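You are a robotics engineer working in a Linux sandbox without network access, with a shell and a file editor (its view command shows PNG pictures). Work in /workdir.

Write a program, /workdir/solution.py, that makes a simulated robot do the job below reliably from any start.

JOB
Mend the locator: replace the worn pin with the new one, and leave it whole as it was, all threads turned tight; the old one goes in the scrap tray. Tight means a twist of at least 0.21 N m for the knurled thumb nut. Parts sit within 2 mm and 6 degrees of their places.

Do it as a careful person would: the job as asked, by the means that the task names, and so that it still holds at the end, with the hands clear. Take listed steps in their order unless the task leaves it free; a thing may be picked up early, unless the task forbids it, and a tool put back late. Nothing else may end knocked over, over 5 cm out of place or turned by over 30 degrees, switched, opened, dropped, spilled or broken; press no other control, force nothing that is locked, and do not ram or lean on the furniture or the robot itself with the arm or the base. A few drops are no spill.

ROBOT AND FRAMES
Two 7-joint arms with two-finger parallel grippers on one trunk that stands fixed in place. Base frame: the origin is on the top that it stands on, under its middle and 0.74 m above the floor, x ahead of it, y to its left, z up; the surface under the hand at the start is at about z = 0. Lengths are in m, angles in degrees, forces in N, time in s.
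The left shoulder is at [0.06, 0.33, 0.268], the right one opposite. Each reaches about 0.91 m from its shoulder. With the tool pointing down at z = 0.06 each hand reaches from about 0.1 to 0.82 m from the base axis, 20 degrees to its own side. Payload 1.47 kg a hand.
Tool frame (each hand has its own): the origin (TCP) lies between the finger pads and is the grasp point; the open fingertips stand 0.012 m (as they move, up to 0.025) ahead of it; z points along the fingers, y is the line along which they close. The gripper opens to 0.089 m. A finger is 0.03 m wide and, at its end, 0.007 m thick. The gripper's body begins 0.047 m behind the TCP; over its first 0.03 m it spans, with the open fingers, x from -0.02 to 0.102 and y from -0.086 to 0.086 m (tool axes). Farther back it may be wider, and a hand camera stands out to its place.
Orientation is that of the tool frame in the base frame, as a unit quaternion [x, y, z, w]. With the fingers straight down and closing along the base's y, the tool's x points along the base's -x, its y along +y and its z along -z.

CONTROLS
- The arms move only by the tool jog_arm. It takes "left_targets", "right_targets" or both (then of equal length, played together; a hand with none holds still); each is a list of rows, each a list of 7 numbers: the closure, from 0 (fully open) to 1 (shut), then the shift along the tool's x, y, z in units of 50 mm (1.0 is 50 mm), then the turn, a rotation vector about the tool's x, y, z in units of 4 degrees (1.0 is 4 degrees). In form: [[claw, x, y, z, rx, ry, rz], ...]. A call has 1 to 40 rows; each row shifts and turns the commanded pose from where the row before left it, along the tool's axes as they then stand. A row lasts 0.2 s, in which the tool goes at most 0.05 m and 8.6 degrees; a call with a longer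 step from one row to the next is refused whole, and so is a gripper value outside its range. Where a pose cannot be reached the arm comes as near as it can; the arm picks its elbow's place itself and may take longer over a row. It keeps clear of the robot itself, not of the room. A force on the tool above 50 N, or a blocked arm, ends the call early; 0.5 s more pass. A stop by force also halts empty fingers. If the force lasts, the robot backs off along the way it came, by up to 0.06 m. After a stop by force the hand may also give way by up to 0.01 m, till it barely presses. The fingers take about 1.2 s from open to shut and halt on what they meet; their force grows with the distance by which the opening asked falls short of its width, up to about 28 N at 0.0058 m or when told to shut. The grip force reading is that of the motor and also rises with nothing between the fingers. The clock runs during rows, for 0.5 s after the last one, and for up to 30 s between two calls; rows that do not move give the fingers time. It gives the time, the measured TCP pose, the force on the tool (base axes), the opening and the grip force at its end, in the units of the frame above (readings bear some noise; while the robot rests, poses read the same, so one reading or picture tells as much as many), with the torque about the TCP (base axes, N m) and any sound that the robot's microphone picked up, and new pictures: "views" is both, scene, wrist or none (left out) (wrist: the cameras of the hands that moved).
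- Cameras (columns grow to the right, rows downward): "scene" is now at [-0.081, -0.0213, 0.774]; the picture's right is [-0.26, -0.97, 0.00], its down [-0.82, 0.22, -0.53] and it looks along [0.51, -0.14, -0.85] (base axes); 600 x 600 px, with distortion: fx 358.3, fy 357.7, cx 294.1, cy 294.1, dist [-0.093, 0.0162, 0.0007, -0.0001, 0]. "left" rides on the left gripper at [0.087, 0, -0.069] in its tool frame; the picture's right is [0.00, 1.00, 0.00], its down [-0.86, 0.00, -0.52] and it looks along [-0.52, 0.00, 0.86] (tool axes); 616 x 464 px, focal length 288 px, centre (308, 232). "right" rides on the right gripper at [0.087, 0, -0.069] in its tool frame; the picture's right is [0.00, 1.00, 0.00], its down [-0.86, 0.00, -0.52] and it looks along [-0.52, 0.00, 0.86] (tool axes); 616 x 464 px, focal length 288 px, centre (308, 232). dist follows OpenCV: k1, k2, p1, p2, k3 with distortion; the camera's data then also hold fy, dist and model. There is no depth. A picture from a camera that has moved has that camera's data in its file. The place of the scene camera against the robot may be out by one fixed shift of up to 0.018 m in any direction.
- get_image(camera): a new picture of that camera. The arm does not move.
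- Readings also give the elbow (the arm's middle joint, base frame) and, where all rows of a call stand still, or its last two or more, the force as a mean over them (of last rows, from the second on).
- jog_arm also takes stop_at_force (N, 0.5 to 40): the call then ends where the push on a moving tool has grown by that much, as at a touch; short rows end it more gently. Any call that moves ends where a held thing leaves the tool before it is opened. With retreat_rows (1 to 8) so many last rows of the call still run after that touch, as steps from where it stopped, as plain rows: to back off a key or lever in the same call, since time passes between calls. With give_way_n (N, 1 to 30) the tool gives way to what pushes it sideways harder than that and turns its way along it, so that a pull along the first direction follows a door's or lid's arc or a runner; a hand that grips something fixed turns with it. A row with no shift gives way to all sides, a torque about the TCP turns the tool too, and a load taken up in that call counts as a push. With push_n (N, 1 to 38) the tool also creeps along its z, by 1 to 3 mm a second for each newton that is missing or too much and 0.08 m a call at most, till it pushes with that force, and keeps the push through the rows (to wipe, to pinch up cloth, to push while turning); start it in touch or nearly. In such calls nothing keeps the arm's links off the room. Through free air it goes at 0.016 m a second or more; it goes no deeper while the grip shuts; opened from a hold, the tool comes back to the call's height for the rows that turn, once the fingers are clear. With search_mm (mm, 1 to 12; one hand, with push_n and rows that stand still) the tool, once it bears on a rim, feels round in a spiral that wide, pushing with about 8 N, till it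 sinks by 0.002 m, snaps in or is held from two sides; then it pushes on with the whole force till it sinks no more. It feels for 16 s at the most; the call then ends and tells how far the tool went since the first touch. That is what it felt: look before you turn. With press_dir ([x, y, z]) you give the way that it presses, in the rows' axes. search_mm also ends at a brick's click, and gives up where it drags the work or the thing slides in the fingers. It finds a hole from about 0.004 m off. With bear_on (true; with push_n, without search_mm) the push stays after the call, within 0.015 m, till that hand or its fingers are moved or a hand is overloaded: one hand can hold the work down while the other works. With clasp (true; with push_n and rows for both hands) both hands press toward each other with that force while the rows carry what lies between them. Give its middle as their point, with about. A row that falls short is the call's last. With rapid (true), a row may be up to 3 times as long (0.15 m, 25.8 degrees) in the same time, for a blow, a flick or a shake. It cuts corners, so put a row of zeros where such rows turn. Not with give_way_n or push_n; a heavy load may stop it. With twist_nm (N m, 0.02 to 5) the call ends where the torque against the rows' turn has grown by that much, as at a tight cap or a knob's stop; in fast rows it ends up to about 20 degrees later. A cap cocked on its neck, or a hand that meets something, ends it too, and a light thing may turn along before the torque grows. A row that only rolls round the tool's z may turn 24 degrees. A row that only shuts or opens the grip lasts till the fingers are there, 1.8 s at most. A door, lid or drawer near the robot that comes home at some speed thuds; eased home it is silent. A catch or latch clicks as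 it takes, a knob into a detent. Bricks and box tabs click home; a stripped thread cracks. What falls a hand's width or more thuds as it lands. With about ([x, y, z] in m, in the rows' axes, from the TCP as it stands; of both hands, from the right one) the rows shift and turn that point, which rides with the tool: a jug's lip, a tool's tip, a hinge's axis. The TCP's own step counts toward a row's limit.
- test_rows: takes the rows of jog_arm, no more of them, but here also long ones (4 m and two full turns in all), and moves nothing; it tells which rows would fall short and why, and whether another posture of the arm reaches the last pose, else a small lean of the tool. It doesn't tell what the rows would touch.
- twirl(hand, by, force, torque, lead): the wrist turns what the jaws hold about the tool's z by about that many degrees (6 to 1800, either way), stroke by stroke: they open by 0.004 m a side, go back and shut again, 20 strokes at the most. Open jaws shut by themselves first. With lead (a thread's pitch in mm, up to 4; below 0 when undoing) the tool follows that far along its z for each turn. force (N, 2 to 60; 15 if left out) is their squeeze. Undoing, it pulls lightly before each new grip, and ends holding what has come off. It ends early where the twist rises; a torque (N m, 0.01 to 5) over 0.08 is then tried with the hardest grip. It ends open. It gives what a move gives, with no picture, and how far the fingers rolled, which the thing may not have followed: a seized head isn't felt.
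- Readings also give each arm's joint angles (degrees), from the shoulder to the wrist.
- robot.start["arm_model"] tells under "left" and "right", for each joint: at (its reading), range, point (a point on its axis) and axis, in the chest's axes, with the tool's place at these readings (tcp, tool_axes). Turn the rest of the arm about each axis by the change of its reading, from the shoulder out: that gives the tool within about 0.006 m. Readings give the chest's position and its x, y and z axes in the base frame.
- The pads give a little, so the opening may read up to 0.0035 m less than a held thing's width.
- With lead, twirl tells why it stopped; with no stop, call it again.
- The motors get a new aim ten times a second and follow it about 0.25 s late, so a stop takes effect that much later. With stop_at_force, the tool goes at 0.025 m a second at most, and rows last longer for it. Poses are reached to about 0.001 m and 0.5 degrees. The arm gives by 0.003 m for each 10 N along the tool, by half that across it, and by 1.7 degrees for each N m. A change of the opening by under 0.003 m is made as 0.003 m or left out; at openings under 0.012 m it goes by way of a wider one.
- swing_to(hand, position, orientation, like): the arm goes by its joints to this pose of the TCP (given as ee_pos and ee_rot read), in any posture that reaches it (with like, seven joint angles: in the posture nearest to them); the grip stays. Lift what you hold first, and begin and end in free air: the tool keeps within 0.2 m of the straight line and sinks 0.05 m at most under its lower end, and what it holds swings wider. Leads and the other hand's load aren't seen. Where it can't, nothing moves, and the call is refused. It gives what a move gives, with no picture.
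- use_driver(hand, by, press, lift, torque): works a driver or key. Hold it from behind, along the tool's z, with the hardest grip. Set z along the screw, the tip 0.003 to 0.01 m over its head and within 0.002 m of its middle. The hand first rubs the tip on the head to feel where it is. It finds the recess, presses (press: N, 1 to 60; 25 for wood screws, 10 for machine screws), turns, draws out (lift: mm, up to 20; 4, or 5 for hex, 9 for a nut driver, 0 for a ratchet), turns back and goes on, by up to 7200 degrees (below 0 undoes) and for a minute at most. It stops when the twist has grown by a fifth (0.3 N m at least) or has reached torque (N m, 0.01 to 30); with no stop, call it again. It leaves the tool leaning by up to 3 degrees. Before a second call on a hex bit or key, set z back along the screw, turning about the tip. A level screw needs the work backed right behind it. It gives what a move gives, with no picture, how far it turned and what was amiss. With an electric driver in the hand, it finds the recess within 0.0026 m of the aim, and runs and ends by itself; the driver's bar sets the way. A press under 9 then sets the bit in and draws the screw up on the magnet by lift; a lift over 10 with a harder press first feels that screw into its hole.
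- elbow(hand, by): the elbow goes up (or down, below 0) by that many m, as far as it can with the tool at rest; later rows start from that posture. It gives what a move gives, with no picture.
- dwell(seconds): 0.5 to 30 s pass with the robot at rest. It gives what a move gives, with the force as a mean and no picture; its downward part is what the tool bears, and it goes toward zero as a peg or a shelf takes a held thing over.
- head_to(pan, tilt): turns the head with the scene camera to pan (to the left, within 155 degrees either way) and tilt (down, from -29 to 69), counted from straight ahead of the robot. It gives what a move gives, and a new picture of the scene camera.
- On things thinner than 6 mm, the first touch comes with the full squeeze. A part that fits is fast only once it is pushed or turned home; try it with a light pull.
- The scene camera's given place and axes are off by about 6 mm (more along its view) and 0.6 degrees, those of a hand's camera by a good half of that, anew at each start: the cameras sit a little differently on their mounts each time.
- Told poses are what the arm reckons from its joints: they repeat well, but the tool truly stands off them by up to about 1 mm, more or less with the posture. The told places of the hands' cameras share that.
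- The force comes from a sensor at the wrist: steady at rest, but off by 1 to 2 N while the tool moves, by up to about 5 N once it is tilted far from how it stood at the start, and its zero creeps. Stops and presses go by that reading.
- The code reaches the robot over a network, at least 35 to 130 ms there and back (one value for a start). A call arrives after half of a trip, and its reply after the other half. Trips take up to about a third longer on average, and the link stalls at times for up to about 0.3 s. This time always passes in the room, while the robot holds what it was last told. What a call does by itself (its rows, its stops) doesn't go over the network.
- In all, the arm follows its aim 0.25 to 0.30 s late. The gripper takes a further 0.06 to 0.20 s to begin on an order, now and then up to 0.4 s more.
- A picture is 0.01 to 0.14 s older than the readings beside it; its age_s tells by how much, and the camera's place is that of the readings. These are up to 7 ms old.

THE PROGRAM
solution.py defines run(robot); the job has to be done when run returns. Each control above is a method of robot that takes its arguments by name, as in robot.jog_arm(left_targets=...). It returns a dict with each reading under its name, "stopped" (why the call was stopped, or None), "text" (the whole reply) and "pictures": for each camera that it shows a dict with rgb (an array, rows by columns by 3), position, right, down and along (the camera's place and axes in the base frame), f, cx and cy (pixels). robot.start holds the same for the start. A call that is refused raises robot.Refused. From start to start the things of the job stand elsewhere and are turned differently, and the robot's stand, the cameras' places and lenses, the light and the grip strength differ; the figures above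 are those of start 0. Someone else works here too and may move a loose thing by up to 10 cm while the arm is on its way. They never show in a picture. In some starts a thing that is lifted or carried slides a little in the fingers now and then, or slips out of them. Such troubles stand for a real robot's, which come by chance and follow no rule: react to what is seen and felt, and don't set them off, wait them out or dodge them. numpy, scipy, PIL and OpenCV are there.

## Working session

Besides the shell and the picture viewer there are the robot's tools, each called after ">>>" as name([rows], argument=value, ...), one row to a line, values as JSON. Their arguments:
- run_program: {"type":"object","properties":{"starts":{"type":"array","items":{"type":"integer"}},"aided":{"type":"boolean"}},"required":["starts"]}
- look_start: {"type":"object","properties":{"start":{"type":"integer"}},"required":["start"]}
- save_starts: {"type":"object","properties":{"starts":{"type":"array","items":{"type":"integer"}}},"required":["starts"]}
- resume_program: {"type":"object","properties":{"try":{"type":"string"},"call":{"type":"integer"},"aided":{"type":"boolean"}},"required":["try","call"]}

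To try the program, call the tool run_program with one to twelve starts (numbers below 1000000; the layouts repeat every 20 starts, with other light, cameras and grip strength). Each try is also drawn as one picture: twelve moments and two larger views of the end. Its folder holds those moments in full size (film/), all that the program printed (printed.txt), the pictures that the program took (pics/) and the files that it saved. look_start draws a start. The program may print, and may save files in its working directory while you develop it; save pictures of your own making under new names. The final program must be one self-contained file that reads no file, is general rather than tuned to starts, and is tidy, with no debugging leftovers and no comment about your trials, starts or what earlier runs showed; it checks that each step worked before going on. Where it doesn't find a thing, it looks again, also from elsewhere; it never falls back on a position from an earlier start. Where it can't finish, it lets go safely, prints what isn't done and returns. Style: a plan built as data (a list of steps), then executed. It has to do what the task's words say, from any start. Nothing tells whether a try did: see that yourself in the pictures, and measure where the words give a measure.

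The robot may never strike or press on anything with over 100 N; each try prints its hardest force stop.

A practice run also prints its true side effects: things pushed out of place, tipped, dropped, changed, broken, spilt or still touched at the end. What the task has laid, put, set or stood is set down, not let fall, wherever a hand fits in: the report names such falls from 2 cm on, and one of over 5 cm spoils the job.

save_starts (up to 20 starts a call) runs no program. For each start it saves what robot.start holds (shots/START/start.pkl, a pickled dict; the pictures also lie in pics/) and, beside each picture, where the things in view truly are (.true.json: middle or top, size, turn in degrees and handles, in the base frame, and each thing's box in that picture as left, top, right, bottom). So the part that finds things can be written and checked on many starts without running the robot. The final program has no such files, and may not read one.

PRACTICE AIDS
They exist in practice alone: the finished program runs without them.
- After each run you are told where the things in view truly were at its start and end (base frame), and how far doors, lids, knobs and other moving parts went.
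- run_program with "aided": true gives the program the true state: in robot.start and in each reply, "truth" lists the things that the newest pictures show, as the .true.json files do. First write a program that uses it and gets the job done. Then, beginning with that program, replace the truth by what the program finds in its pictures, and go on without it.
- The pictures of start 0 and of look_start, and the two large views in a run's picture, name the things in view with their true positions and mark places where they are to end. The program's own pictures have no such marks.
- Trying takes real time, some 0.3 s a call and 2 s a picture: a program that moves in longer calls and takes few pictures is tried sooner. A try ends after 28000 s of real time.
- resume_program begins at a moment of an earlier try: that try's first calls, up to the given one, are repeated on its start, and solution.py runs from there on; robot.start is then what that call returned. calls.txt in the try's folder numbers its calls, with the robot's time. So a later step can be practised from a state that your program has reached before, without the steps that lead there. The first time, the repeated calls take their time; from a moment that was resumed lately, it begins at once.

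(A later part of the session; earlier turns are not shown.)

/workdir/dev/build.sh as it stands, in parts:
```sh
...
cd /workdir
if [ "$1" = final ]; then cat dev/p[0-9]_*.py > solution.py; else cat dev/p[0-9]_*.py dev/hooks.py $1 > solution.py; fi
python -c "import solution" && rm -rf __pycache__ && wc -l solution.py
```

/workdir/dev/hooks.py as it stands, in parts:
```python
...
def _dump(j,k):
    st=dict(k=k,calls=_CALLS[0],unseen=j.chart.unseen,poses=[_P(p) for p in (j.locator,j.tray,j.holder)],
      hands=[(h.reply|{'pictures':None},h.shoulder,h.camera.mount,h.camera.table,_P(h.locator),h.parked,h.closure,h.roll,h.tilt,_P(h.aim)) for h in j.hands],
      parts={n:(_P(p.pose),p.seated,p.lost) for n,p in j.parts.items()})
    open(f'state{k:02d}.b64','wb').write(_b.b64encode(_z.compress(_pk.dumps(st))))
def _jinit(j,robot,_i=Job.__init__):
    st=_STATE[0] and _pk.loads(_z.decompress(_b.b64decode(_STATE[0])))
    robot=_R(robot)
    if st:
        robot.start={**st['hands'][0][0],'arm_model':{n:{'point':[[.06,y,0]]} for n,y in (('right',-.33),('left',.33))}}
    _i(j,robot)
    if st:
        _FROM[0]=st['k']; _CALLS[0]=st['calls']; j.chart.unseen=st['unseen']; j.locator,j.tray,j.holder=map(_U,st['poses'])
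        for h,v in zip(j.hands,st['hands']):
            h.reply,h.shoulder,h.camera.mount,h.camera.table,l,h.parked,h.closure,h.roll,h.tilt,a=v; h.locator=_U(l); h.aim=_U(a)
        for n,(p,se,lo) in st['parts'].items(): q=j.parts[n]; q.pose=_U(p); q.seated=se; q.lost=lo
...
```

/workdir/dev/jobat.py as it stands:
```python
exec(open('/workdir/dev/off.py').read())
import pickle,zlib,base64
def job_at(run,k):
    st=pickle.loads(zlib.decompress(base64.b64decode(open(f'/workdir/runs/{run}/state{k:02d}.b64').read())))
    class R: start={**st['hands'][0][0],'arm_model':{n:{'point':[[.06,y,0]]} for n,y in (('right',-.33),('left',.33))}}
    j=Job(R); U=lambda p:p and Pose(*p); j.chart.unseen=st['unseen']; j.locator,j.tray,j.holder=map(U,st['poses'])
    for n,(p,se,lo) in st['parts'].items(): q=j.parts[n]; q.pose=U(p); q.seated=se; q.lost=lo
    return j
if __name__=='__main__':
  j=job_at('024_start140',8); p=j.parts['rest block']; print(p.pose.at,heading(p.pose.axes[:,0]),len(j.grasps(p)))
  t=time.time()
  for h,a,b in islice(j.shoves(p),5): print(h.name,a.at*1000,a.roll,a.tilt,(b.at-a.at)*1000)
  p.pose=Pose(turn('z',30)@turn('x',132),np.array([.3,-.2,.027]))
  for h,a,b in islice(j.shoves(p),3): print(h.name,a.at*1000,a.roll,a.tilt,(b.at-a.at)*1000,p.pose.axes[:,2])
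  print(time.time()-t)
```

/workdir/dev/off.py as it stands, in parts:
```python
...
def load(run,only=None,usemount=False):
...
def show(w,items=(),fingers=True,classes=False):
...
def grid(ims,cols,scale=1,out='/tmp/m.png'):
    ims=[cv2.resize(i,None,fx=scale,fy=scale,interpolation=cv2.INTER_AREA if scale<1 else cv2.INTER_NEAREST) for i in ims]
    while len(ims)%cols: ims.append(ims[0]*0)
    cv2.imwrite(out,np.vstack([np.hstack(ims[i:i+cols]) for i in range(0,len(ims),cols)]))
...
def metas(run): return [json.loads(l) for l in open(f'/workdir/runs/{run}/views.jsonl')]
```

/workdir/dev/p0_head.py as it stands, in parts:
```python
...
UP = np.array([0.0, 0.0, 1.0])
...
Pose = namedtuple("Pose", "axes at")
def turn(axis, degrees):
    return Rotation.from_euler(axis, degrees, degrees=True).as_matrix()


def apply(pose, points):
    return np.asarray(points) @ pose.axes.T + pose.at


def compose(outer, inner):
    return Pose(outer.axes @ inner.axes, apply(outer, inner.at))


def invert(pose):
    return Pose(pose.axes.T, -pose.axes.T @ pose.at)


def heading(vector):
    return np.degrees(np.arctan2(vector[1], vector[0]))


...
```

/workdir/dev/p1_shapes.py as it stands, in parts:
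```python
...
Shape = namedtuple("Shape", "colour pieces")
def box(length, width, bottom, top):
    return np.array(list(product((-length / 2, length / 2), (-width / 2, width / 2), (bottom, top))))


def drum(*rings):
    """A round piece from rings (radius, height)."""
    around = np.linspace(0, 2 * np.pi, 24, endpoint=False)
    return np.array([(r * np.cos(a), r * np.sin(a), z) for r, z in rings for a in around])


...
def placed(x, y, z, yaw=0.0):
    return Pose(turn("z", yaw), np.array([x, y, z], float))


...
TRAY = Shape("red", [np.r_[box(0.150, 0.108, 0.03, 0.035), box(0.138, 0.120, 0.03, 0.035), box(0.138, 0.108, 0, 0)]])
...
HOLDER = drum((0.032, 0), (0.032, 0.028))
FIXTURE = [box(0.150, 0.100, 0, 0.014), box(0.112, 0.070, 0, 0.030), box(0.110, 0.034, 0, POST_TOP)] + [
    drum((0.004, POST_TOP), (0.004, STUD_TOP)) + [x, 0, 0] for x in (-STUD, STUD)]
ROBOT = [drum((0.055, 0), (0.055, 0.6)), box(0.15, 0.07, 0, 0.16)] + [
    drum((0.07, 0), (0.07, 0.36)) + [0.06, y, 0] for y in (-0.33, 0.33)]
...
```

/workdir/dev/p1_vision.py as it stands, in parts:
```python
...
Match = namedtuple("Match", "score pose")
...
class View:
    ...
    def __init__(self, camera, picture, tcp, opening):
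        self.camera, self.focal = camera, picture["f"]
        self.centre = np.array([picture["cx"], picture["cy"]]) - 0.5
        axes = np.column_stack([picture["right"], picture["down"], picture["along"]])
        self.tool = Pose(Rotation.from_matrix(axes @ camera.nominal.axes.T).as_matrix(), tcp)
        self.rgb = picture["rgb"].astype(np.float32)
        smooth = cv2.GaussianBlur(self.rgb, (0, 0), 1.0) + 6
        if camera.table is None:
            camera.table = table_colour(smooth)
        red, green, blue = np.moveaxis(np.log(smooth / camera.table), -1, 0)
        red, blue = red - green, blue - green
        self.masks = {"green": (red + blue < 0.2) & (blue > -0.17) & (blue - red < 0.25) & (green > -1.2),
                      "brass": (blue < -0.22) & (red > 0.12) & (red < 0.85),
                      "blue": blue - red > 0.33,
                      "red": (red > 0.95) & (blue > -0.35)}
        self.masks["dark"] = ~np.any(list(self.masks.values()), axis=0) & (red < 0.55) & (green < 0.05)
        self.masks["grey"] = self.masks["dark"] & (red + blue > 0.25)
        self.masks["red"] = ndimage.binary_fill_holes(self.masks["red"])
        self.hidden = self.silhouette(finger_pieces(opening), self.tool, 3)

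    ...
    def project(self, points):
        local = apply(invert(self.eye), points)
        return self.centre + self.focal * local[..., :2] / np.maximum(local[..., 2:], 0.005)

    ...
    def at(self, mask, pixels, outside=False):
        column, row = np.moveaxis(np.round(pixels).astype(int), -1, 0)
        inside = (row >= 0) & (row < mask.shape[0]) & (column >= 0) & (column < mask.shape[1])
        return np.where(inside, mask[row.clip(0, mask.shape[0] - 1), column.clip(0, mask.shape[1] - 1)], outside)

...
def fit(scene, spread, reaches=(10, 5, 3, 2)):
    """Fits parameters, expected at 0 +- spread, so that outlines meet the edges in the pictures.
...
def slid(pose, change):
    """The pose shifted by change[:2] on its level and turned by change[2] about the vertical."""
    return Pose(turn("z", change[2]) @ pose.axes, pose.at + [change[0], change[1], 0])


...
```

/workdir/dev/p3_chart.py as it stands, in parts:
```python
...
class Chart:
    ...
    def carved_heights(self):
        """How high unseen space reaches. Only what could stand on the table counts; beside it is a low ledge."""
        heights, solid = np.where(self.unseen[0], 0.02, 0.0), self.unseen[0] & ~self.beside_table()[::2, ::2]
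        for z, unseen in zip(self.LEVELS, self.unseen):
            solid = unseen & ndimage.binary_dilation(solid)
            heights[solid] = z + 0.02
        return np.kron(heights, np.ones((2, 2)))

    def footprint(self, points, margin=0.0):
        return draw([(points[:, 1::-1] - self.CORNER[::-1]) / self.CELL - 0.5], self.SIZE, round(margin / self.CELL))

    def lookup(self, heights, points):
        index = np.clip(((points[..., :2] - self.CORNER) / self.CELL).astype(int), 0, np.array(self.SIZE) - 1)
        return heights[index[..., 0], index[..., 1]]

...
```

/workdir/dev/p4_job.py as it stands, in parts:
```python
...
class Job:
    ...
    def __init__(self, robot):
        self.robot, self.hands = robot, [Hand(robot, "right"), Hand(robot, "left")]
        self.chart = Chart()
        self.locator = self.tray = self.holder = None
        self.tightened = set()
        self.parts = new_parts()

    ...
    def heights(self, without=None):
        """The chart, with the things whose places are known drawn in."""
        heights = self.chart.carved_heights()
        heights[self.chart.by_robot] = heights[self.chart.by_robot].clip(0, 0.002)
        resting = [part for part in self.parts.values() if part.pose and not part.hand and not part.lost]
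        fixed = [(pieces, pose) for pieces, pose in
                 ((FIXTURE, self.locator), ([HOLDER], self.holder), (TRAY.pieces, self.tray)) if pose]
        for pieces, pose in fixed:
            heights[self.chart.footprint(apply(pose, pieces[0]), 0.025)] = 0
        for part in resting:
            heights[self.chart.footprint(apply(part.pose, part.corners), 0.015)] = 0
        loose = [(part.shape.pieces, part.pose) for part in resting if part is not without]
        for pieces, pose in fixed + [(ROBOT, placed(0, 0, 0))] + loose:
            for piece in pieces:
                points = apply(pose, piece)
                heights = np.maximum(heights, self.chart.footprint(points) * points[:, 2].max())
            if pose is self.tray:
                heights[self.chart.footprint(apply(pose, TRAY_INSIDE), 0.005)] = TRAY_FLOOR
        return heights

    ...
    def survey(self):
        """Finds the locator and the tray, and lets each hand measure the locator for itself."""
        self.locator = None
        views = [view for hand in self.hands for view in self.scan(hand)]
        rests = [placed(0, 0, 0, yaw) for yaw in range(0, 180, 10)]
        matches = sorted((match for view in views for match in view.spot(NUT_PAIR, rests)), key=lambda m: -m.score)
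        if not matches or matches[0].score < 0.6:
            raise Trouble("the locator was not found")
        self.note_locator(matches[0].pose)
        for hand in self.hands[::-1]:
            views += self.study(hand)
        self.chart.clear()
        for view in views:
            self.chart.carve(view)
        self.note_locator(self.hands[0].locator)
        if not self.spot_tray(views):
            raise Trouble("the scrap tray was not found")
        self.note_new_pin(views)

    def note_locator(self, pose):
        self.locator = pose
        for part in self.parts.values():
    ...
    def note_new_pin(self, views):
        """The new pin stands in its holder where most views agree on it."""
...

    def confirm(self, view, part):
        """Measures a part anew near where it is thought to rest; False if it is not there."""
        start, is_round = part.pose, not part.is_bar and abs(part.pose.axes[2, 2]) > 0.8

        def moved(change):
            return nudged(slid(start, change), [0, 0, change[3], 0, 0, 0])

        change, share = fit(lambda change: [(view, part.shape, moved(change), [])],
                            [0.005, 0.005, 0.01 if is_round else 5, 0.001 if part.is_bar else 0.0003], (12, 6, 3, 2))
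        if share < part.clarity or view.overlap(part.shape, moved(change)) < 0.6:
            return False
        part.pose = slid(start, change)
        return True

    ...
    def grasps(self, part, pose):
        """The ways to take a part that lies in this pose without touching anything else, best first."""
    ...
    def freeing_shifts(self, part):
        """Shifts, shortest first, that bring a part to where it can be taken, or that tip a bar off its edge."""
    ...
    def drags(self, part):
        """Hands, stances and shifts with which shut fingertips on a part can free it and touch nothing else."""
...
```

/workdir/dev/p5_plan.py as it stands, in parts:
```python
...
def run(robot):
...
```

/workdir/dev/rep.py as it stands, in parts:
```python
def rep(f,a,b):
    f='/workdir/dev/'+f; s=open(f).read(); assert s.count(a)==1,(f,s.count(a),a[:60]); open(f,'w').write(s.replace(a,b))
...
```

View /workdir/runs/044_start3009/film.png

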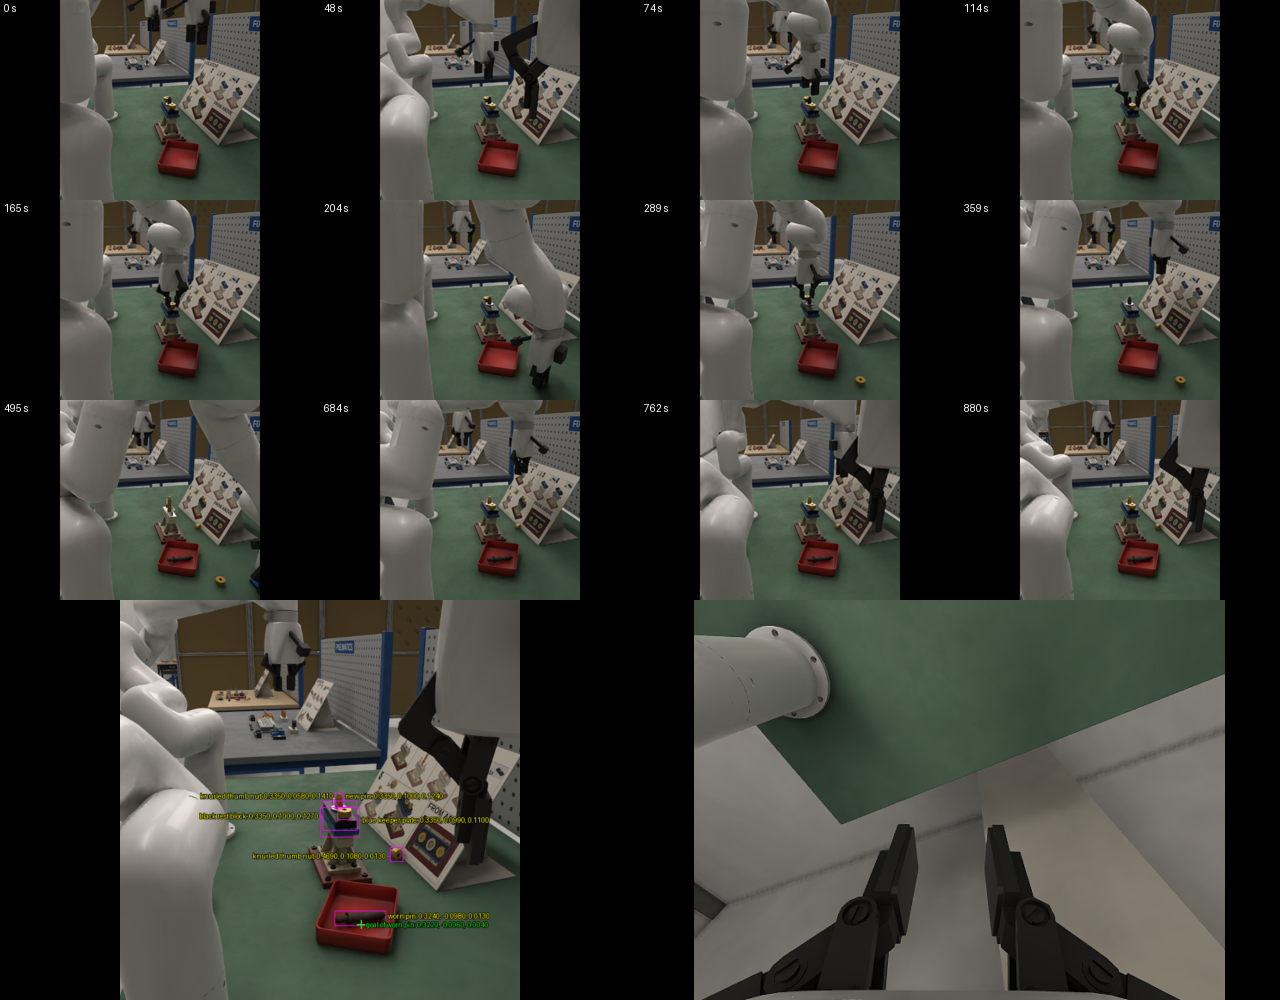

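```bash
cd /workdir && grep VIEW runs/044_start3009/moves.txt | sed -n '20,34p'; cat dev/off.py; cat dev/mont.py; ls runs/044_start3009 | head -30; cat dev/rep.py
```

```text
[86] VIEW 20 study<survey
[198] VIEW 21 check_grip<unscrew<take_off
[203] VIEW 22 check_grip<lower<set_down
[207] VIEW 23 set_down<take_off
[324] VIEW 24 check_grip<unscrew<take_off
[331] VIEW 25 views_round<examine<search
[335] VIEW 26 views_round<examine<search
[339] VIEW 27 views_round<examine<search
[343] VIEW 28 views_round<likely_places<search
[348] VIEW 29 views_round<likely_places<search
[351] VIEW 30 views_round<examine<search
[355] VIEW 31 views_round<examine<search
[359] VIEW 32 views_round<examine<search
[380] VIEW 33 check_grip<take<take_off
[385] VIEW 34 check_grip<lower<set_down
# offline helpers: loads the parts and recorded views
import json,glob,os,sys,time
import numpy as np,cv2
np.set_printoptions(precision=2,suppress=True,linewidth=200)
_src=''.join(open(f).read() for f in sorted(glob.glob('/workdir/dev/p[0-9]_*.py')))
exec(compile(_src,'parts','exec'))
def load(run,only=None,usemount=False):
    cams={'left':Camera(),'right':Camera()}; out={}; first=set()
    for l in open(f'/workdir/runs/{run}/views.jsonl'):
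        v=json.loads(l)
        if only is not None and v['n'] not in only and v['hand'] in first: continue
        first.add(v['hand'])
        p=dict(v['pic']); p['rgb']=cv2.imread(f'/workdir/runs/{run}/v{v["n"]:03d}.png')[...,::-1]
        c=cams[v['hand']]
        if usemount and v['mount']: c.mount=np.array(v['mount'])
        w=View(c,p,np.array(v['at']),v['opening']); w.meta=v; out[v['n']]=w
    return out
def truth(w,name): return [t for t in w.meta['truth'] or [] if t['name']==name]
def show(w,items=(),fingers=True,classes=False):
    im=np.ascontiguousarray(w.rgb[...,::-1].astype(np.uint8))
    if classes:
        im=np.full_like(im,200)
        for k,c in dict(green=(60,140,60),brass=(0,220,255),blue=(255,80,0),red=(0,0,255),dark=(0,0,0),grey=(90,60,90)).items(): im[w.masks[k]]=c
    if fingers: cv2.drawContours(im,cv2.findContours(w.hidden.astype(np.uint8),cv2.RETR_LIST,cv2.CHAIN_APPROX_NONE)[0],-1,(255,0,255),1)
    for sh,po in items:
        pts,_=w.outline(sh,po)
        for q in np.round(w.project(apply(po,pts))).astype(int):
            if 0<=q[0]<616 and 0<=q[1]<464: im[q[1],q[0]]=(255,255,255)
    return im
def grid(ims,cols,scale=1,out='/tmp/m.png'):
    ims=[cv2.resize(i,None,fx=scale,fy=scale,interpolation=cv2.INTER_AREA if scale<1 else cv2.INTER_NEAREST) for i in ims]
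    while len(ims)%cols: ims.append(ims[0]*0)
    cv2.imwrite(out,np.vstack([np.hstack(ims[i:i+cols]) for i in range(0,len(ims),cols)]))
def mkpart(name): return new_parts()[name]
def heldpart(w):
    h=w.meta['held']; p=mkpart(h['name']); p.grip=Pose(np.array(h['axes']),np.array(h['at'])); return p
def metas(run): return [json.loads(l) for l in open(f'/workdir/runs/{run}/views.jsonl')]
import sys
from PIL import Image
out=sys.argv[1]; cols=int(sys.argv[2]); sc=float(sys.argv[3]); fs=sys.argv[4:]
ims=[Image.open(f).convert('RGB') for f in fs]
w,h=int(max(i.width for i in ims)*sc),int(max(i.height for i in ims)*sc)
W=Image.new('RGB',(w*cols,h*((len(ims)+cols-1)//cols)))
for k,i in enumerate(ims): W.paste(i.resize((int(i.width*sc),int(i.height*sc)),Image.LANCZOS),((k%cols)*w,(k//cols)*h))
W.save(out)
calls.txt
chart00.png
chart01.png
chart02.png
chart03.png
chart04.png
chart05.png
chart06.png
chart07.png
chart08.png
chart09.png
chart10.png
film
film.png
moves.txt
pics
printed.txt
solution.py
state00.b64
state01.b64
state02.b64
state03.b64
state04.b64
state05.b64
state06.b64
state07.b64
state08.b64
state09.b64
state10.b64
v001.png
def rep(f,a,b):
    f='/workdir/dev/'+f; s=open(f).read(); assert s.count(a)==1,(f,s.count(a),a[:60]); open(f,'w').write(s.replace(a,b))
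def between(f,a,b,new):
    f='/workdir/dev/'+f; s=open(f).read(); assert s.count(a)==1,(f,s.count(a),a[:60]); i=s.index(a); j=s.index(b,i+1) if b else len(s); open(f,'w').write(s[:i]+new+s[j:])
```

```bash
cd /workdir && cat > /tmp/a.py <<'E'
import sys
sys.argv=['x']
src=open('/workdir/dev/jobat.py').read().split("if __name__")[0]; exec(src)
j=job_at('044_start3009',10); p=j.parts['second nut']
H=j.heights(without=p)
ix=lambda x:int((x+.15)/.005); iy=lambda y:int((y+.75)/.005)
print('x     ',' '.join(f'{x*1000:4.0f}' for x in np.arange(.38,.62,.01)))
for y in np.arange(.02,.22,.02): print(f'y{y:.2f} ',' '.join(f'{H[ix(x+.001),iy(y+.001)]*1000:4.0f}' for x in np.arange(.38,.62,.01)))
C=j.chart.carved_heights()
print('carved')
for y in np.arange(.02,.22,.02): print(f'y{y:.2f} ',' '.join(f'{C[ix(x+.001),iy(y+.001)]*1000:4.0f}' for x in np.arange(.38,.62,.01)))
print(len(j.grasps(p,p.pose)), list(islice(j.freeing_shifts(p),5)), len(list(islice(j.drags(p),5))))
E
python /tmp/a.py; cd runs/044_start3009; python ../../dev/mont.py /tmp/m.png 2 1 v030.png v031.png v032.png chart10.png
```

```text
x       380  390  400  410  420  430  440  450  460  470  480  490  500  510  520  530  540  550  560  570  580  590  600  610
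y0.02    14    0    0    0    0    0    0    0    0    0    0   80  140  160  160  180  200  220  220  240  280  280  280  280
y0.04    14    0    0    0    0    0    0    0    0    0   40   80  160  180  200  200  220  240  260  280  280  280  280  280
y0.06    14    0    0    0    0    0    0    0    0    0   40  100  200  200  220  240  260  260  280  280  280  280  280  280
y0.08    14    0    0    0    0    0    0    0    0    0   60  100  200  240  240  260  280  280  280  280  280  280  280  280
y0.10    14    0    0    0    0    0    0    0    0    0    0    0  220  260  280  280  280  280  280  280  280  280  280  280
y0.12    14    0    0    0    0    0    0    0    0    0    0    0  160  280  280  280  280  280  280  280  280  280  280  280
y0.14    14    0    0    0    0    0    0    0    0    0   80  120  160  280  280  280  280  280  280  280  280  280  280  280
y0.16    14    0    0    0    0    0    0    0    0   40   80  140  180  280  280  280  280  280  280  280  280  280  280  280
y0.18     0    0    0    0    0    0    0    0    0   40  100  140  180  240  280  280  280  280  280  280  280  280  280  280
y0.20     0    0    0    0    0    0    0    0    0   60  100  140  200  240  260  280  280  280  280  280  280  280  280  280
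carved
y0.02    40    0    0    0    0    0    0    0    0    0    0   80  140  160  160  180  200  220  220  240  280  280  280  280
y0.04    40    0    0    0    0    0    0    0    0    0   40   80  160  180  200  200  220  240  260  280  280  280  280  280
y0.06    40    0    0    0    0    0    0    0    0    0   40  100  200  200  220  240  260  260  280  280  280  280  280  280
y0.08    40    0    0    0    0    0    0    0    0    0   60  100  200  240  240  260  280  280  280  280  280  280  280  280
y0.10    20    0    0    0    0    0    0    0    0    0   60  100  220  260  280  280  280  280  280  280  280  280  280  280
y0.12    40    0    0    0    0    0    0    0    0    0   80  120  160  280  280  280  280  280  280  280  280  280  280  280
y0.14    40    0    0    0    0    0    0    0    0    0   80  120  160  280  280  280  280  280  280  280  280  280  280  280
y0.16    20    0    0    0    0    0    0    0    0   40   80  140  180  280  280  280  280  280  280  280  280  280  280  280
y0.18     0    0    0    0    0    0    0    0    0   40  100  140  180  240  280  280  280  280  280  280  280  280  280  280
y0.20     0    0    0    0    0    0    0    0    0   60  100  140  200  240  260  280  280  280  280  280  280  280  280  280
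0 [array([-0.04, -0.06,  0.  ]), array([-0.05,  0.09,  0.  ]), array([-0.05, -0.09,  0.  ]), array([-0.07,  0.12,  0.  ]), array([-0.07, -0.12,  0.  ])] 0
```

View /tmp/m.png

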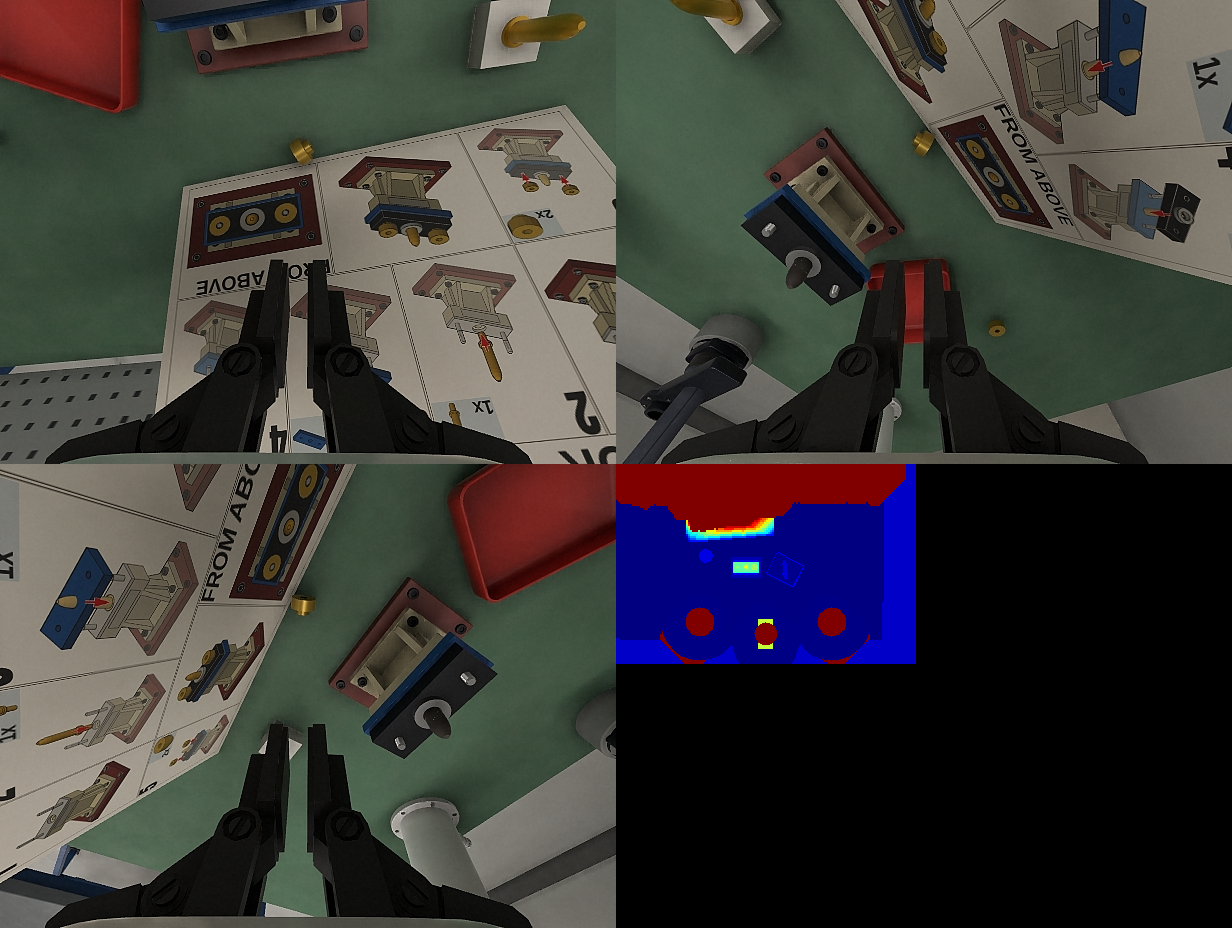

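```bash
cd /workdir && ls shots | head -30; python - <<'E'
import json,glob
seen=set()
for f in sorted(glob.glob('/workdir/shots/*/pics/*scene*.true.json')):
    d=json.load(open(f))
    d=d if isinstance(d,list) else d.get('things',d)
    for t in d:
        if 'leaf' in t['name']: print(f.split('/')[3],{k:v for k,v in t.items() if k not in('name','box')})
E
```

```text
0
1
10
11
12
13
14
15
16
17
18
19
2
3
4
5
6
7
8
9
0 {'centre': [0.543, 0.077, 0.133], 'size': [0.42, 0.193, 0.265], 'yaw': -91.0, 'tilt': 0, 'foot_top_z': [0.0, 0.265]}
1 {'centre': [0.582, 0.127, 0.133], 'size': [0.42, 0.193, 0.265], 'yaw': -91.0, 'tilt': 0, 'foot_top_z': [0.0, 0.265]}
10 {'centre': [0.607, -0.02, 0.133], 'size': [0.42, 0.193, 0.265], 'yaw': -92.0, 'tilt': 0, 'foot_top_z': [0.0, 0.265]}
11 {'centre': [0.569, 0.238, 0.133], 'size': [0.42, 0.193, 0.265], 'yaw': -88.0, 'tilt': 0, 'foot_top_z': [0.0, 0.265]}
12 {'centre': [0.538, -0.029, 0.133], 'size': [0.42, 0.193, 0.265], 'yaw': -96.0, 'tilt': 0, 'foot_top_z': [0.0, 0.265]}
13 {'centre': [0.594, 0.149, 0.133], 'size': [0.42, 0.193, 0.265], 'yaw': -81.0, 'tilt': 0, 'foot_top_z': [0.0, 0.265]}
14 {'centre': [0.583, 0.071, 0.133], 'size': [0.42, 0.193, 0.265], 'yaw': -92.0, 'tilt': 0, 'foot_top_z': [0.0, 0.265]}
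15 {'centre': [0.507, 0.129, 0.133], 'size': [0.42, 0.193, 0.265], 'yaw': -92.0, 'tilt': 0, 'foot_top_z': [0.0, 0.265]}
16 {'centre': [0.625, 0.019, 0.133], 'size': [0.42, 0.193, 0.265], 'yaw': -89.0, 'tilt': 0, 'foot_top_z': [0.0, 0.265]}
17 {'centre': [0.578, -0.036, 0.133], 'size': [0.42, 0.193, 0.265], 'yaw': -100.0, 'tilt': 0, 'foot_top_z': [0.0, 0.265]}
18 {'centre': [0.652, 0.165, 0.133], 'size': [0.42, 0.193, 0.265], 'yaw': -89.0, 'tilt': 0, 'foot_top_z': [0.0, 0.265]}
19 {'centre': [0.56, 0.095, 0.133], 'size': [0.42, 0.193, 0.265], 'yaw': -91.0, 'tilt': 0, 'foot_top_z': [0.0, 0.265]}
2 {'centre': [0.608, 0.158, 0.133], 'size': [0.42, 0.193, 0.265], 'yaw': -95.0, 'tilt': 0, 'foot_top_z': [0.0, 0.265]}
3 {'centre': [0.538, 0.198, 0.133], 'size': [0.42, 0.193, 0.265], 'yaw': -103.0, 'tilt': 0, 'foot_top_z': [0.0, 0.265]}
4 {'centre': [0.499, 0.129, 0.133], 'size': [0.42, 0.193, 0.265], 'yaw': -80.0, 'tilt': 0, 'foot_top_z': [0.0, 0.265]}
5 {'centre': [0.548, 0.211, 0.133], 'size': [0.42, 0.193, 0.265], 'yaw': -95.0, 'tilt': 0, 'foot_top_z': [0.0, 0.265]}
6 {'centre': [0.512, 0.19, 0.133], 'size': [0.42, 0.193, 0.265], 'yaw': -87.0, 'tilt': 0, 'foot_top_z': [0.0, 0.265]}
7 {'centre': [0.623, 0.033, 0.133], 'size': [0.42, 0.193, 0.265], 'yaw': -88.0, 'tilt': 0, 'foot_top_z': [0.0, 0.265]}
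8 {'centre': [0.547, -0.151, 0.133], 'size': [0.42, 0.193, 0.265], 'yaw': -98.0, 'tilt': 0, 'foot_top_z': [0.0, 0.265]}
9 {'centre': [0.574, 0.178, 0.133], 'size': [0.42, 0.193, 0.265], 'yaw': -85.0, 'tilt': 0, 'foot_top_z': [0.0, 0.265]}
```

```bash
cd /workdir && cat > /tmp/a.py <<'E'
exec(open('/workdir/dev/off.py').read())
V=load('044_start3009',only=set(range(1,33)),usemount=True)
ms={v['hand']:np.array(v['mount']) for v in metas('044_start3009')}
for w in V.values(): w.camera.mount=ms[w.meta['hand']]
L=Shape('white',[np.array([(d,w,z) for w in(-.21,.21) for d,z in((-.0965,0),(.0965,.265))])])
po=placed(.574,.178,0,5)
ims=[]
for n in (1,2,3,4,5,6,7,8,28,29,30,31):
    im=show(V[n],fingers=False); P=V[n].project(apply(po,L.pieces[0]))
    if (apply(invert(V[n].eye),apply(po,L.pieces[0]))[:,2]>0.01).all():
        cv2.polylines(im,[np.round(P[[0,1,3,2]]).astype(np.int32)],True,(255,0,255),1)
    ims.append(im)
grid(ims,4,.62)
E
python /tmp/a.py
```

```text
(no output)
```

View /tmp/m.png

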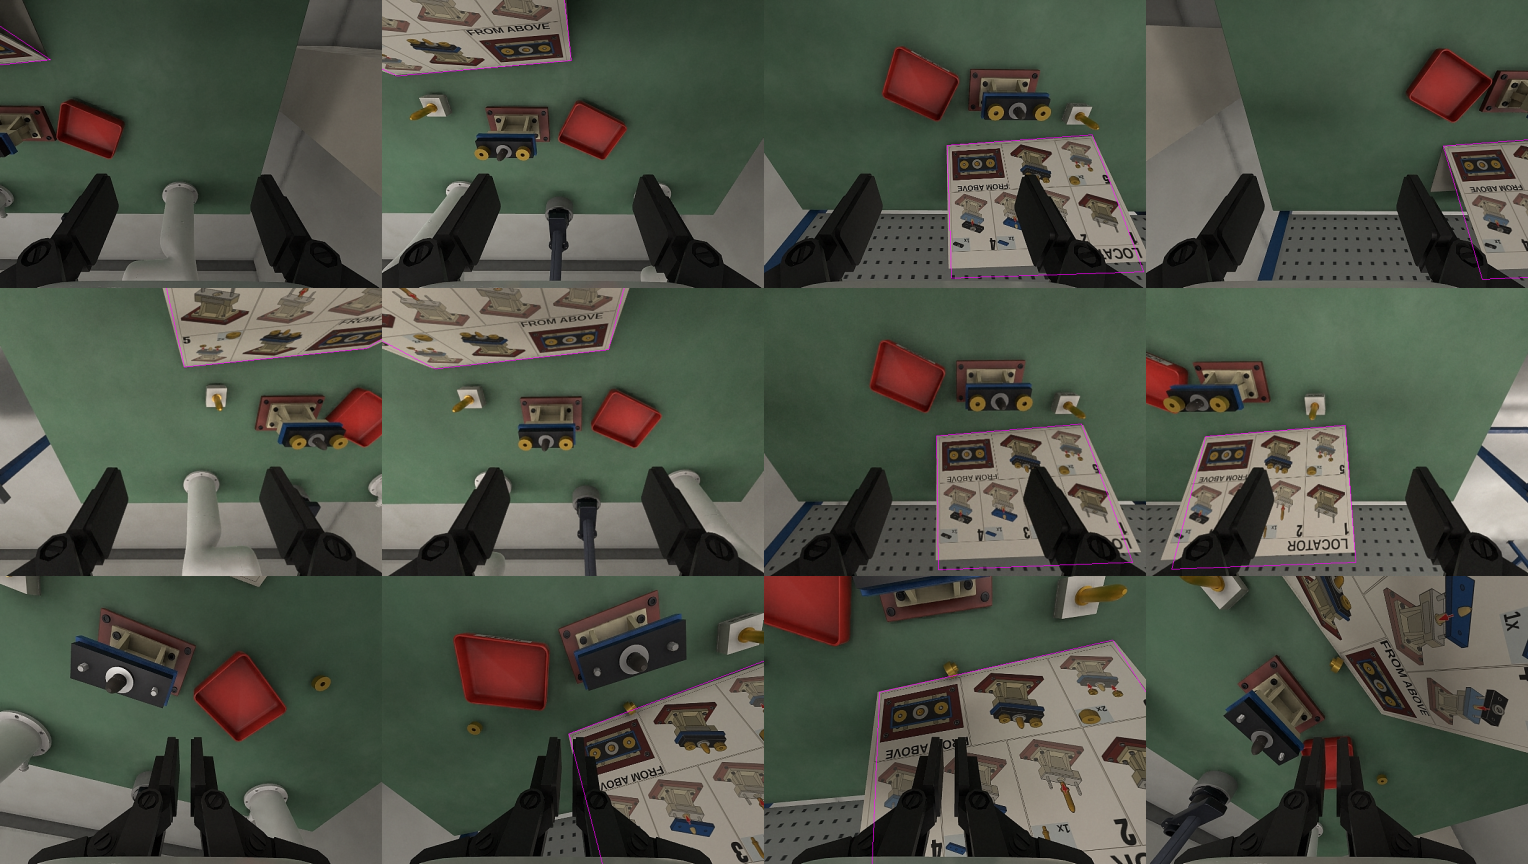

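```bash
cd /workdir && mkdir -p dev/bak_a && cp dev/p[0-9]_*.py dev/bak_a/ && cat > /tmp/ed.py <<'E'
exec(open('/workdir/dev/rep.py').read())
rep('p1_shapes.py','''ROBOT = [drum(''','''LEAFLET_FOOT = Shape("not green", [np.array([(x, y, 1.43 * x + 0.002) for x in (0, 0.08) for y in (-0.21, 0.21)])])
LEAFLET = [box(0.195 - x, 0.43, 0, 1.43 * x + 0.006 if x < 0.08 else 0.28) + [(0.195 + x) / 2, 0, 0]
           for x in np.linspace(0, 0.08, 17)]
ROBOT = [drum(''')
rep('p1_vision.py','''        self.masks["red"] = ndimage''','''        self.masks["not green"] = ~self.masks["green"]
        self.masks["red"] = ndimage''')
rep('p3_chart.py','''    def lookup(self''','''    def patch_like(self, piece, yaws):
        """The pose in which a piece best covers a patch where no table has been seen, and has table round it."""
        unseen, matches = np.kron(self.unseen[0], np.ones((2, 2))), []
        for yaw in yaws:
            points = apply(placed(*self.cells.mean(axis=(0, 1)), 0, yaw), piece)
            body, rim = self.footprint(points, 0.01), self.footprint(points, 0.05) & ~self.footprint(points, 0.01)
            scores = cv2.filter2D(unseen, -1, body / body.sum() - rim / rim.sum()) * ~self.by_robot
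            matches.append(Match(scores.max(), placed(*self.cells.reshape(-1, 2)[scores.argmax()], 0, yaw)))
        return max(matches, key=lambda match: match.score).pose

    def lookup(self''')
rep('p4_job.py','self.locator = self.tray = self.holder = None','self.locator = self.tray = self.holder = self.leaflet = None')
rep('p4_job.py','''        fixed = [(pieces, pose) for pieces, pose in
                 ((FIXTURE, self.locator), ([HOLDER], self.holder), (TRAY.pieces, self.tray)) if pose]
''','''        fixed = [(pieces, pose) for pieces, pose in ((LEAFLET, self.leaflet), (FIXTURE, self.locator),
                                                     ([HOLDER], self.holder), (TRAY.pieces, self.tray)) if pose]
''')
rep('p4_job.py','''        self.note_new_pin(views)

''','''        self.note_new_pin(views)
        self.note_leaflet(views)

''')
rep('p4_job.py','''    def confirm(self, view, part):''','''    def note_leaflet(self, views):
        """The chart alone takes the leaning leaflet for a wall; its outline, if seen well, tells where it slopes."""
        rough = self.chart.patch_like(LEAFLET[0], range(-30, 31, 3))
        change, share = fit(lambda change: [(view, LEAFLET_FOOT, slid(rough, change), []) for view in views],
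                            [0.02, 0.02, 5], (24, 12, 6, 3))
        self.leaflet = slid(rough, change) if share > 0.3 else None

    def confirm(self, view, part):''')
E
python /tmp/ed.py; cat > /tmp/a.py <<'E'
import sys
src=open('/workdir/dev/jobat.py').read().split("if __name__")[0]; exec(src)
from multiprocessing import Pool
def one(run):
    j=job_at(run,1); n=int(run.split('start')[1])%20
    V=load(run,only=set(range(1,21)))
    ms={v['hand']:np.array(v['mount']) for v in metas(run)}
    for w in V.values(): w.camera.mount=ms[w.meta['hand']]
    views=[V[k] for k in range(1,21)]
    T=[t for t in json.load(open(glob.glob(f'/workdir/shots/{n}/pics/*scene*.true.json')[0])) if 'leaf' in t['name']][0]
    tp=placed(*T['centre'][:2],0,T['yaw']+90); tp=Pose(tp.axes,apply(tp,[-.0965,0,0]))
    rough=j.chart.patch_like(LEAFLET[0],range(-30,31,3))
    e=lambda p:(lambda d:f'({d.at[0]*1000:5.1f} {d.at[1]*1000:5.1f} {heading(d.axes[:,0]):4.1f})')(compose(invert(tp),p))
    out=f'{run} rough{e(rough)}'
    for vs in (views[:8],views):
        t=time.time()
        ch,sh=fit(lambda c:[(v,LEAFLET_FOOT,slid(rough,c),[]) for v in vs],[.02,.02,5],(24,12,6,3))
        out+=f' | {e(slid(rough,ch))} {sh:.2f} {time.time()-t:.1f}s'
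    return out
runs=sorted(os.path.basename(r) for p in ('036','037','041') for r in glob.glob(f'/workdir/runs/{p}_*'))
with Pool(4) as P:
    for o in P.imap(one,runs): print(o)
E
nproc; OMP_NUM_THREADS=1 python /tmp/a.py
```

```text
2multiprocessing.pool.RemoteTraceback: 
"""
Traceback (most recent call last):
  File "/tmp/a.py", line 10, in one
    T=[t for t in json.load(open(glob.glob(f'/workdir/shots/{n}/pics/*scene*.true.json')[0])) if 'leaf' in t['name']][0]
                                                                                                           ~^^^^^^^^
TypeError: string indices must be integers, not 'str'
"""

The above exception was the direct cause of the following exception:

Traceback (most recent call last):
  File "/tmp/a.py", line 22, in <module>
    for o in P.imap(one,runs): print(o)
             ~~~~~~^^^^^^^^^^
TypeError: string indices must be integers, not 'str'
```

```bash
cd /workdir && sed -i "s/\[0\])) if 'leaf'/[0]))['things'] if 'leaf'/; s/Pool(4)/Pool(2)/" /tmp/a.py && OMP_NUM_THREADS=1 python /tmp/a.py
```

```text
036_start200 rough(  6.1  -6.1  1.0) | (  1.2  -1.6 -0.1) 0.29 0.1s | (  1.8  -0.4 -0.2) 0.30 0.2s
036_start201 rough(  7.1  -6.1  1.0) | (  1.5  -1.3 -0.1) 0.44 0.1s | (  2.3   2.8 -0.0) 0.42 0.2s
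036_start202 rough( 10.1   7.0 -1.0) | (  0.7  -0.9  0.2) 0.55 0.1s | (  1.6  -2.9  0.1) 0.49 0.2s
036_start203 rough( 10.3  15.5  1.0) | (  0.5   2.9 -0.4) 0.20 0.1s | (  2.7  -0.7 -0.7) 0.24 0.3s
036_start204 rough(  2.7  -5.3  2.0) | (  0.8  -2.2 -0.4) 0.34 0.1s | (  1.4  -2.9 -0.5) 0.30 0.2s
036_start205 rough(  9.9   9.0  2.0) | (  0.7   0.2 -0.2) 0.42 0.1s | (  0.9  -0.7 -0.4) 0.40 0.2s
036_start206 rough(  7.3   7.2  0.0) | ( -0.8  -1.1  0.3) 0.35 0.1s | (  0.6  -5.1  0.1) 0.36 0.3s
036_start207 rough( 10.9  -2.5  1.0) | (  1.2  -5.7  0.4) 0.42 0.1s | (  2.1  -5.2  0.2) 0.44 0.2s
036_start208 rough( 10.2   6.6 -1.0) | (  0.4   1.0 -0.4) 0.27 0.1s | (  1.2   1.8 -0.4) 0.27 0.2s
036_start209 rough(  9.4  -2.9  1.0) | (  1.3   0.7 -0.3) 0.44 0.1s | (  2.3   3.7 -0.3) 0.42 0.2s
036_start210 rough(  7.0  -0.6 -1.0) | (  0.7   2.7 -0.4) 0.50 0.1s | (  1.5   2.5 -0.5) 0.49 0.2s
036_start211 rough( 10.4  12.5 -2.0) | ( -0.1   0.6 -0.5) 0.45 0.1s | (  1.2  -0.4 -0.5) 0.41 0.2s
037_start1000 rough(  6.1  -6.1  1.0) | (  1.0  -2.5 -0.1) 0.39 0.1s | (  2.4  -2.3 -0.1) 0.37 0.2s
037_start1003 rough( 10.3  15.5  1.0) | ( -0.3   2.8 -0.4) 0.39 0.1s | (  1.5  -0.2 -0.6) 0.38 0.2s
037_start1006 rough(  2.0   2.4  3.0) | ( -0.1  -0.2  0.3) 0.42 0.1s | (  1.1  -2.9  0.0) 0.41 0.3s
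037_start1009 rough(  9.8   2.1  1.0) | (  1.0   0.0 -0.1) 0.44 0.1s | (  2.3   4.8 -0.3) 0.40 0.3s
037_start212 rough( 10.3   2.5  0.0) | ( -0.5  -4.5 -0.1) 0.42 0.1s | (  1.8  -4.0 -0.1) 0.34 0.2s
037_start213 rough(  8.5  -2.8 -0.0) | ( -0.5  -1.1 -0.3) 0.46 0.1s | (  0.8  -1.8 -0.4) 0.42 0.2s
037_start214 rough( 10.8   3.5 -1.0) | (  1.5  -3.0  0.5) 0.42 0.1s | (  2.0  -3.7  0.5) 0.41 0.3s
037_start215 rough( 11.8   5.5 -1.0) | ( -0.0  -0.1 -0.3) 0.22 0.1s | (  1.6  -0.9 -0.3) 0.33 0.2s
037_start216 rough(  4.1   5.1 -1.0) | (  1.3  -2.3 -0.2) 0.56 0.1s | (  1.6  -3.4 -0.3) 0.53 0.3s
037_start217 rough( 10.0  -1.6  1.0) | (  0.7   0.6  0.6) 0.39 0.1s | (  3.1  -5.9  0.3) 0.35 0.2s
037_start218 rough(  7.0  -0.9 -1.0) | (  0.8  -1.6  0.4) 0.62 0.1s | (  1.3  -2.5  0.4) 0.51 0.2s
037_start219 rough(  9.1  -4.0  1.0) | ( -1.1  -3.6 -0.2) 0.43 0.1s | (  0.3   0.5 -0.3) 0.32 0.2s
041_start2001 rough(  7.1  -6.1  1.0) | (  0.1  -1.7 -0.2) 0.45 0.1s | (  1.5   3.5 -0.1) 0.41 0.2s
041_start2002 rough(  9.6  12.0 -1.0) | (  1.1  -0.1  0.5) 0.48 0.1s | (  2.3  -1.5  0.2) 0.43 0.2s
041_start2004 rough(  2.7  -5.3  2.0) | (  2.1  -2.3 -0.4) 0.20 0.1s | (  2.7   2.8 -0.5) 0.20 0.2s
041_start2005 rough(  9.9   9.0  2.0) | (  0.8   0.1 -0.2) 0.42 0.1s | (  1.0  -1.2 -0.3) 0.42 0.2s
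041_start2007 rough( 10.9  -2.5  1.0) | (  0.6  -5.6  0.5) 0.30 0.1s | (  2.4  -3.8  0.2) 0.27 0.2s
041_start2008 rough( 15.2   7.3 -1.0) | (  1.1   1.9 -0.2) 0.28 0.1s | (  1.9   2.7 -0.5) 0.24 0.2s
041_start2010 rough(  7.0  -0.6 -1.0) | ( -0.9   1.9 -0.3) 0.46 0.1s | (  0.2   2.6 -0.5) 0.40 0.2s
041_start2011 rough( 10.4  12.5 -2.0) | (  0.3   1.0 -0.4) 0.45 0.1s | (  1.7  -0.3 -0.6) 0.42 0.2s
041_start2012 rough( 10.3   2.5  0.0) | ( -0.2  -3.6 -0.2) 0.42 0.1s | (  0.9  -3.0 -0.2) 0.36 0.2s
041_start2013 rough( 13.4  -3.5 -0.0) | (  0.8  -0.6 -0.3) 0.45 0.1s | (  2.0  -2.8 -0.3) 0.44 0.3s
041_start2014 rough( 10.8   3.5 -1.0) | (  0.6  -3.8  0.5) 0.33 0.1s | (  2.0  -1.4  0.3) 0.36 0.2s
041_start2015 rough( 11.8   5.5 -1.0) | (  0.3   2.7 -0.4) 0.29 0.1s | (  1.1   0.3 -0.4) 0.30 0.2s
```

```bash
cd /workdir && cat > /tmp/ed.py <<'E'
exec(open('/workdir/dev/rep.py').read())
rep('p3_chart.py','''            body, rim = self.footprint(points, 0.01), self.footprint(points, 0.05) & ~self.footprint(points, 0.01)
''','''            body, rim = self.footprint(points), self.footprint(points, 0.04) & ~self.footprint(points)
''')
rep('p4_job.py','if share > 0.3 else None','if share > 0.15 else None')
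rep('hooks.py','(j.locator,j.tray,j.holder)]','(j.locator,j.tray,j.holder,j.leaflet)]')
rep('hooks.py',"j.locator,j.tray,j.holder=map(_U,st['poses'])","j.locator,j.tray,j.holder,j.leaflet=map(_U,(st['poses']+[None])[:4])")
rep('jobat.py',"j.locator,j.tray,j.holder=map(U,st['poses'])","j.locator,j.tray,j.holder,j.leaflet=map(U,(st['poses']+[None])[:4])")
E
python /tmp/ed.py; cat > dev/mc.py <<'E'
# coverage of grasps/drags for parts that lie against things: mc.py PART N [noleaf]
import sys
src=open('/workdir/dev/jobat.py').read().split("if __name__")[0]; exec(src)
from multiprocessing import Pool
from collections import Counter
RUNS=[f'036_start{n}' for n in range(200,212)]+[f'037_start{n}' for n in range(212,220)]
name=sys.argv[1]; N=int(sys.argv[2]); NOLEAF='noleaf' in sys.argv
K={'second nut':10,'new pin':6,'worn pin':5,'keeper plate':7,'rest block':8}[name]
def leaf(n):
    T=[t for t in json.load(open(glob.glob(f'/workdir/shots/{n}/pics/*scene*.true.json')[0]))['things'] if 'leaf' in t['name']][0]
    tp=placed(*T['centre'][:2],0,T['yaw']+90); return Pose(tp.axes,apply(tp,[-.095,0,0]))
def hit(j,L,pts,intray):
    l=apply(invert(L),pts); f=apply(invert(j.locator),pts); t=apply(invert(j.tray),pts); h=pts-j.holder.at
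    if intray: return 'intray' if ((abs(t[:,0])>.066+.17*t[:,2])|(abs(t[:,1])>.051+.17*t[:,2])).any() else None
    if ((l[:,2]<1.43*l[:,0]+.002)&(abs(l[:,1])<.21)&(l[:,0]>0)).any(): return 'leaflet'
    if ((abs(f[:,0])<.075)&(abs(f[:,1])<.05)&(f[:,2]<.014)|(abs(f[:,0])<.056)&(abs(f[:,1])<.035)&(f[:,2]<.03)).any(): return 'base'
    if ((abs(t[:,0])<.069+.17*t[:,2])&(abs(t[:,1])<.054+.17*t[:,2])&(t[:,2]<.035)).any(): return 'tray'
    if ((abs(h[:,0])<.0225)&(abs(h[:,1])<.0225)&(h[:,2]<.028)).any(): return 'holder'
def case(i):
    rng=np.random.default_rng(i); run=RUNS[i%20]; j=job_at(run,K); L=leaf(i%20); j.leaflet=None if NOLEAF else L
    p=j.parts[name]; p.seated=False; p.lost=False
    pts=np.r_[p.corners,p.body] if p.is_bar else p.corners
    while 1:
        lean=rng.choice([0,47,90,90,90,180]) if p.is_nut else 93.3 if p.is_pin else rng.choice([0,0,180])
        intray=rng.random()<.12 and name!='worn pin' and not p.is_bar
        ax=turn('z',rng.uniform(0,360))@turn('y',lean); z=-(p.corners@ax.T)[:,2].min()+.004*intray
        at=(j.tray.at if intray else j.locator.at+rng.uniform(-.16,.16,3))*[1,1,0]-(p.corners@ax.T).mean(0)*[1,1,0]+UP*z
        d=turn('z',rng.uniform(0,360))[:,0]*.001
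        if hit(j,L,apply(Pose(ax,at),pts),intray): continue
        what='free'
        for _ in range(int(rng.exponential(150))):
            w=hit(j,L,apply(Pose(ax,at+d),pts),intray)
            if w: what=w; break
            at=at+d
        if what=='free' and (rng.random()<.8 or at[0]<.12 or at[0]>.62 or abs(at[1])>.45): continue
        break
    p.pose=Pose(ax,at); t=time.time()
    g=j.grasps(p,p.pose); tg=time.time()-t
    r='grasp' if g else 'drag' if not intray and next(j.drags(p),None) else 'NONE'
    return i,what,lean,r,len(g),tg,time.time()-t,apply(invert(j.locator),at),apply(invert(L),at)
if __name__=='__main__':
    with Pool(2) as P: R=P.map(case,range(N),1)
    C=Counter((w,r) for _,w,_,r,*_ in R)
    for w in sorted({w for w,_ in C}): print(w,{r:C[w,r] for r in ('grasp','drag','NONE')})
    print('time',np.mean([r[5] for r in R]),max(r[6] for r in R))
    if 'v' in sys.argv:
        for r in R:
            if r[3]!='grasp': print(*r[:4],r[7]*1000,r[8]*1000)
E
export OMP_NUM_THREADS=1; time python dev/mc.py "second nut" 120 noleaf; time python dev/mc.py "second nut" 120
```

```text
base {'grasp': 28, 'drag': 6, 'NONE': 5}
free {'grasp': 24, 'drag': 0, 'NONE': 4}
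holder {'grasp': 0, 'drag': 4, 'NONE': 2}
intray {'grasp': 10, 'drag': 0, 'NONE': 10}
leaflet {'grasp': 7, 'drag': 0, 'NONE': 5}
tray {'grasp': 2, 'drag': 3, 'NONE': 10}
time 0.16004930734634398 7.548138380050659
base {'grasp': 35, 'drag': 3, 'NONE': 1}
free {'grasp': 24, 'drag': 0, 'NONE': 4}
holder {'grasp': 0, 'drag': 4, 'NONE': 2}
intray {'grasp': 10, 'drag': 0, 'NONE': 10}
leaflet {'grasp': 10, 'drag': 2, 'NONE': 0}
tray {'grasp': 2, 'drag': 3, 'NONE': 10}
time 0.16425561308860778 7.631566762924194
real	1m14.299s
user	2m23.588s
sys	0m0.270s

real	0m55.534s
user	1m48.623s
sys	0m0.187s
```

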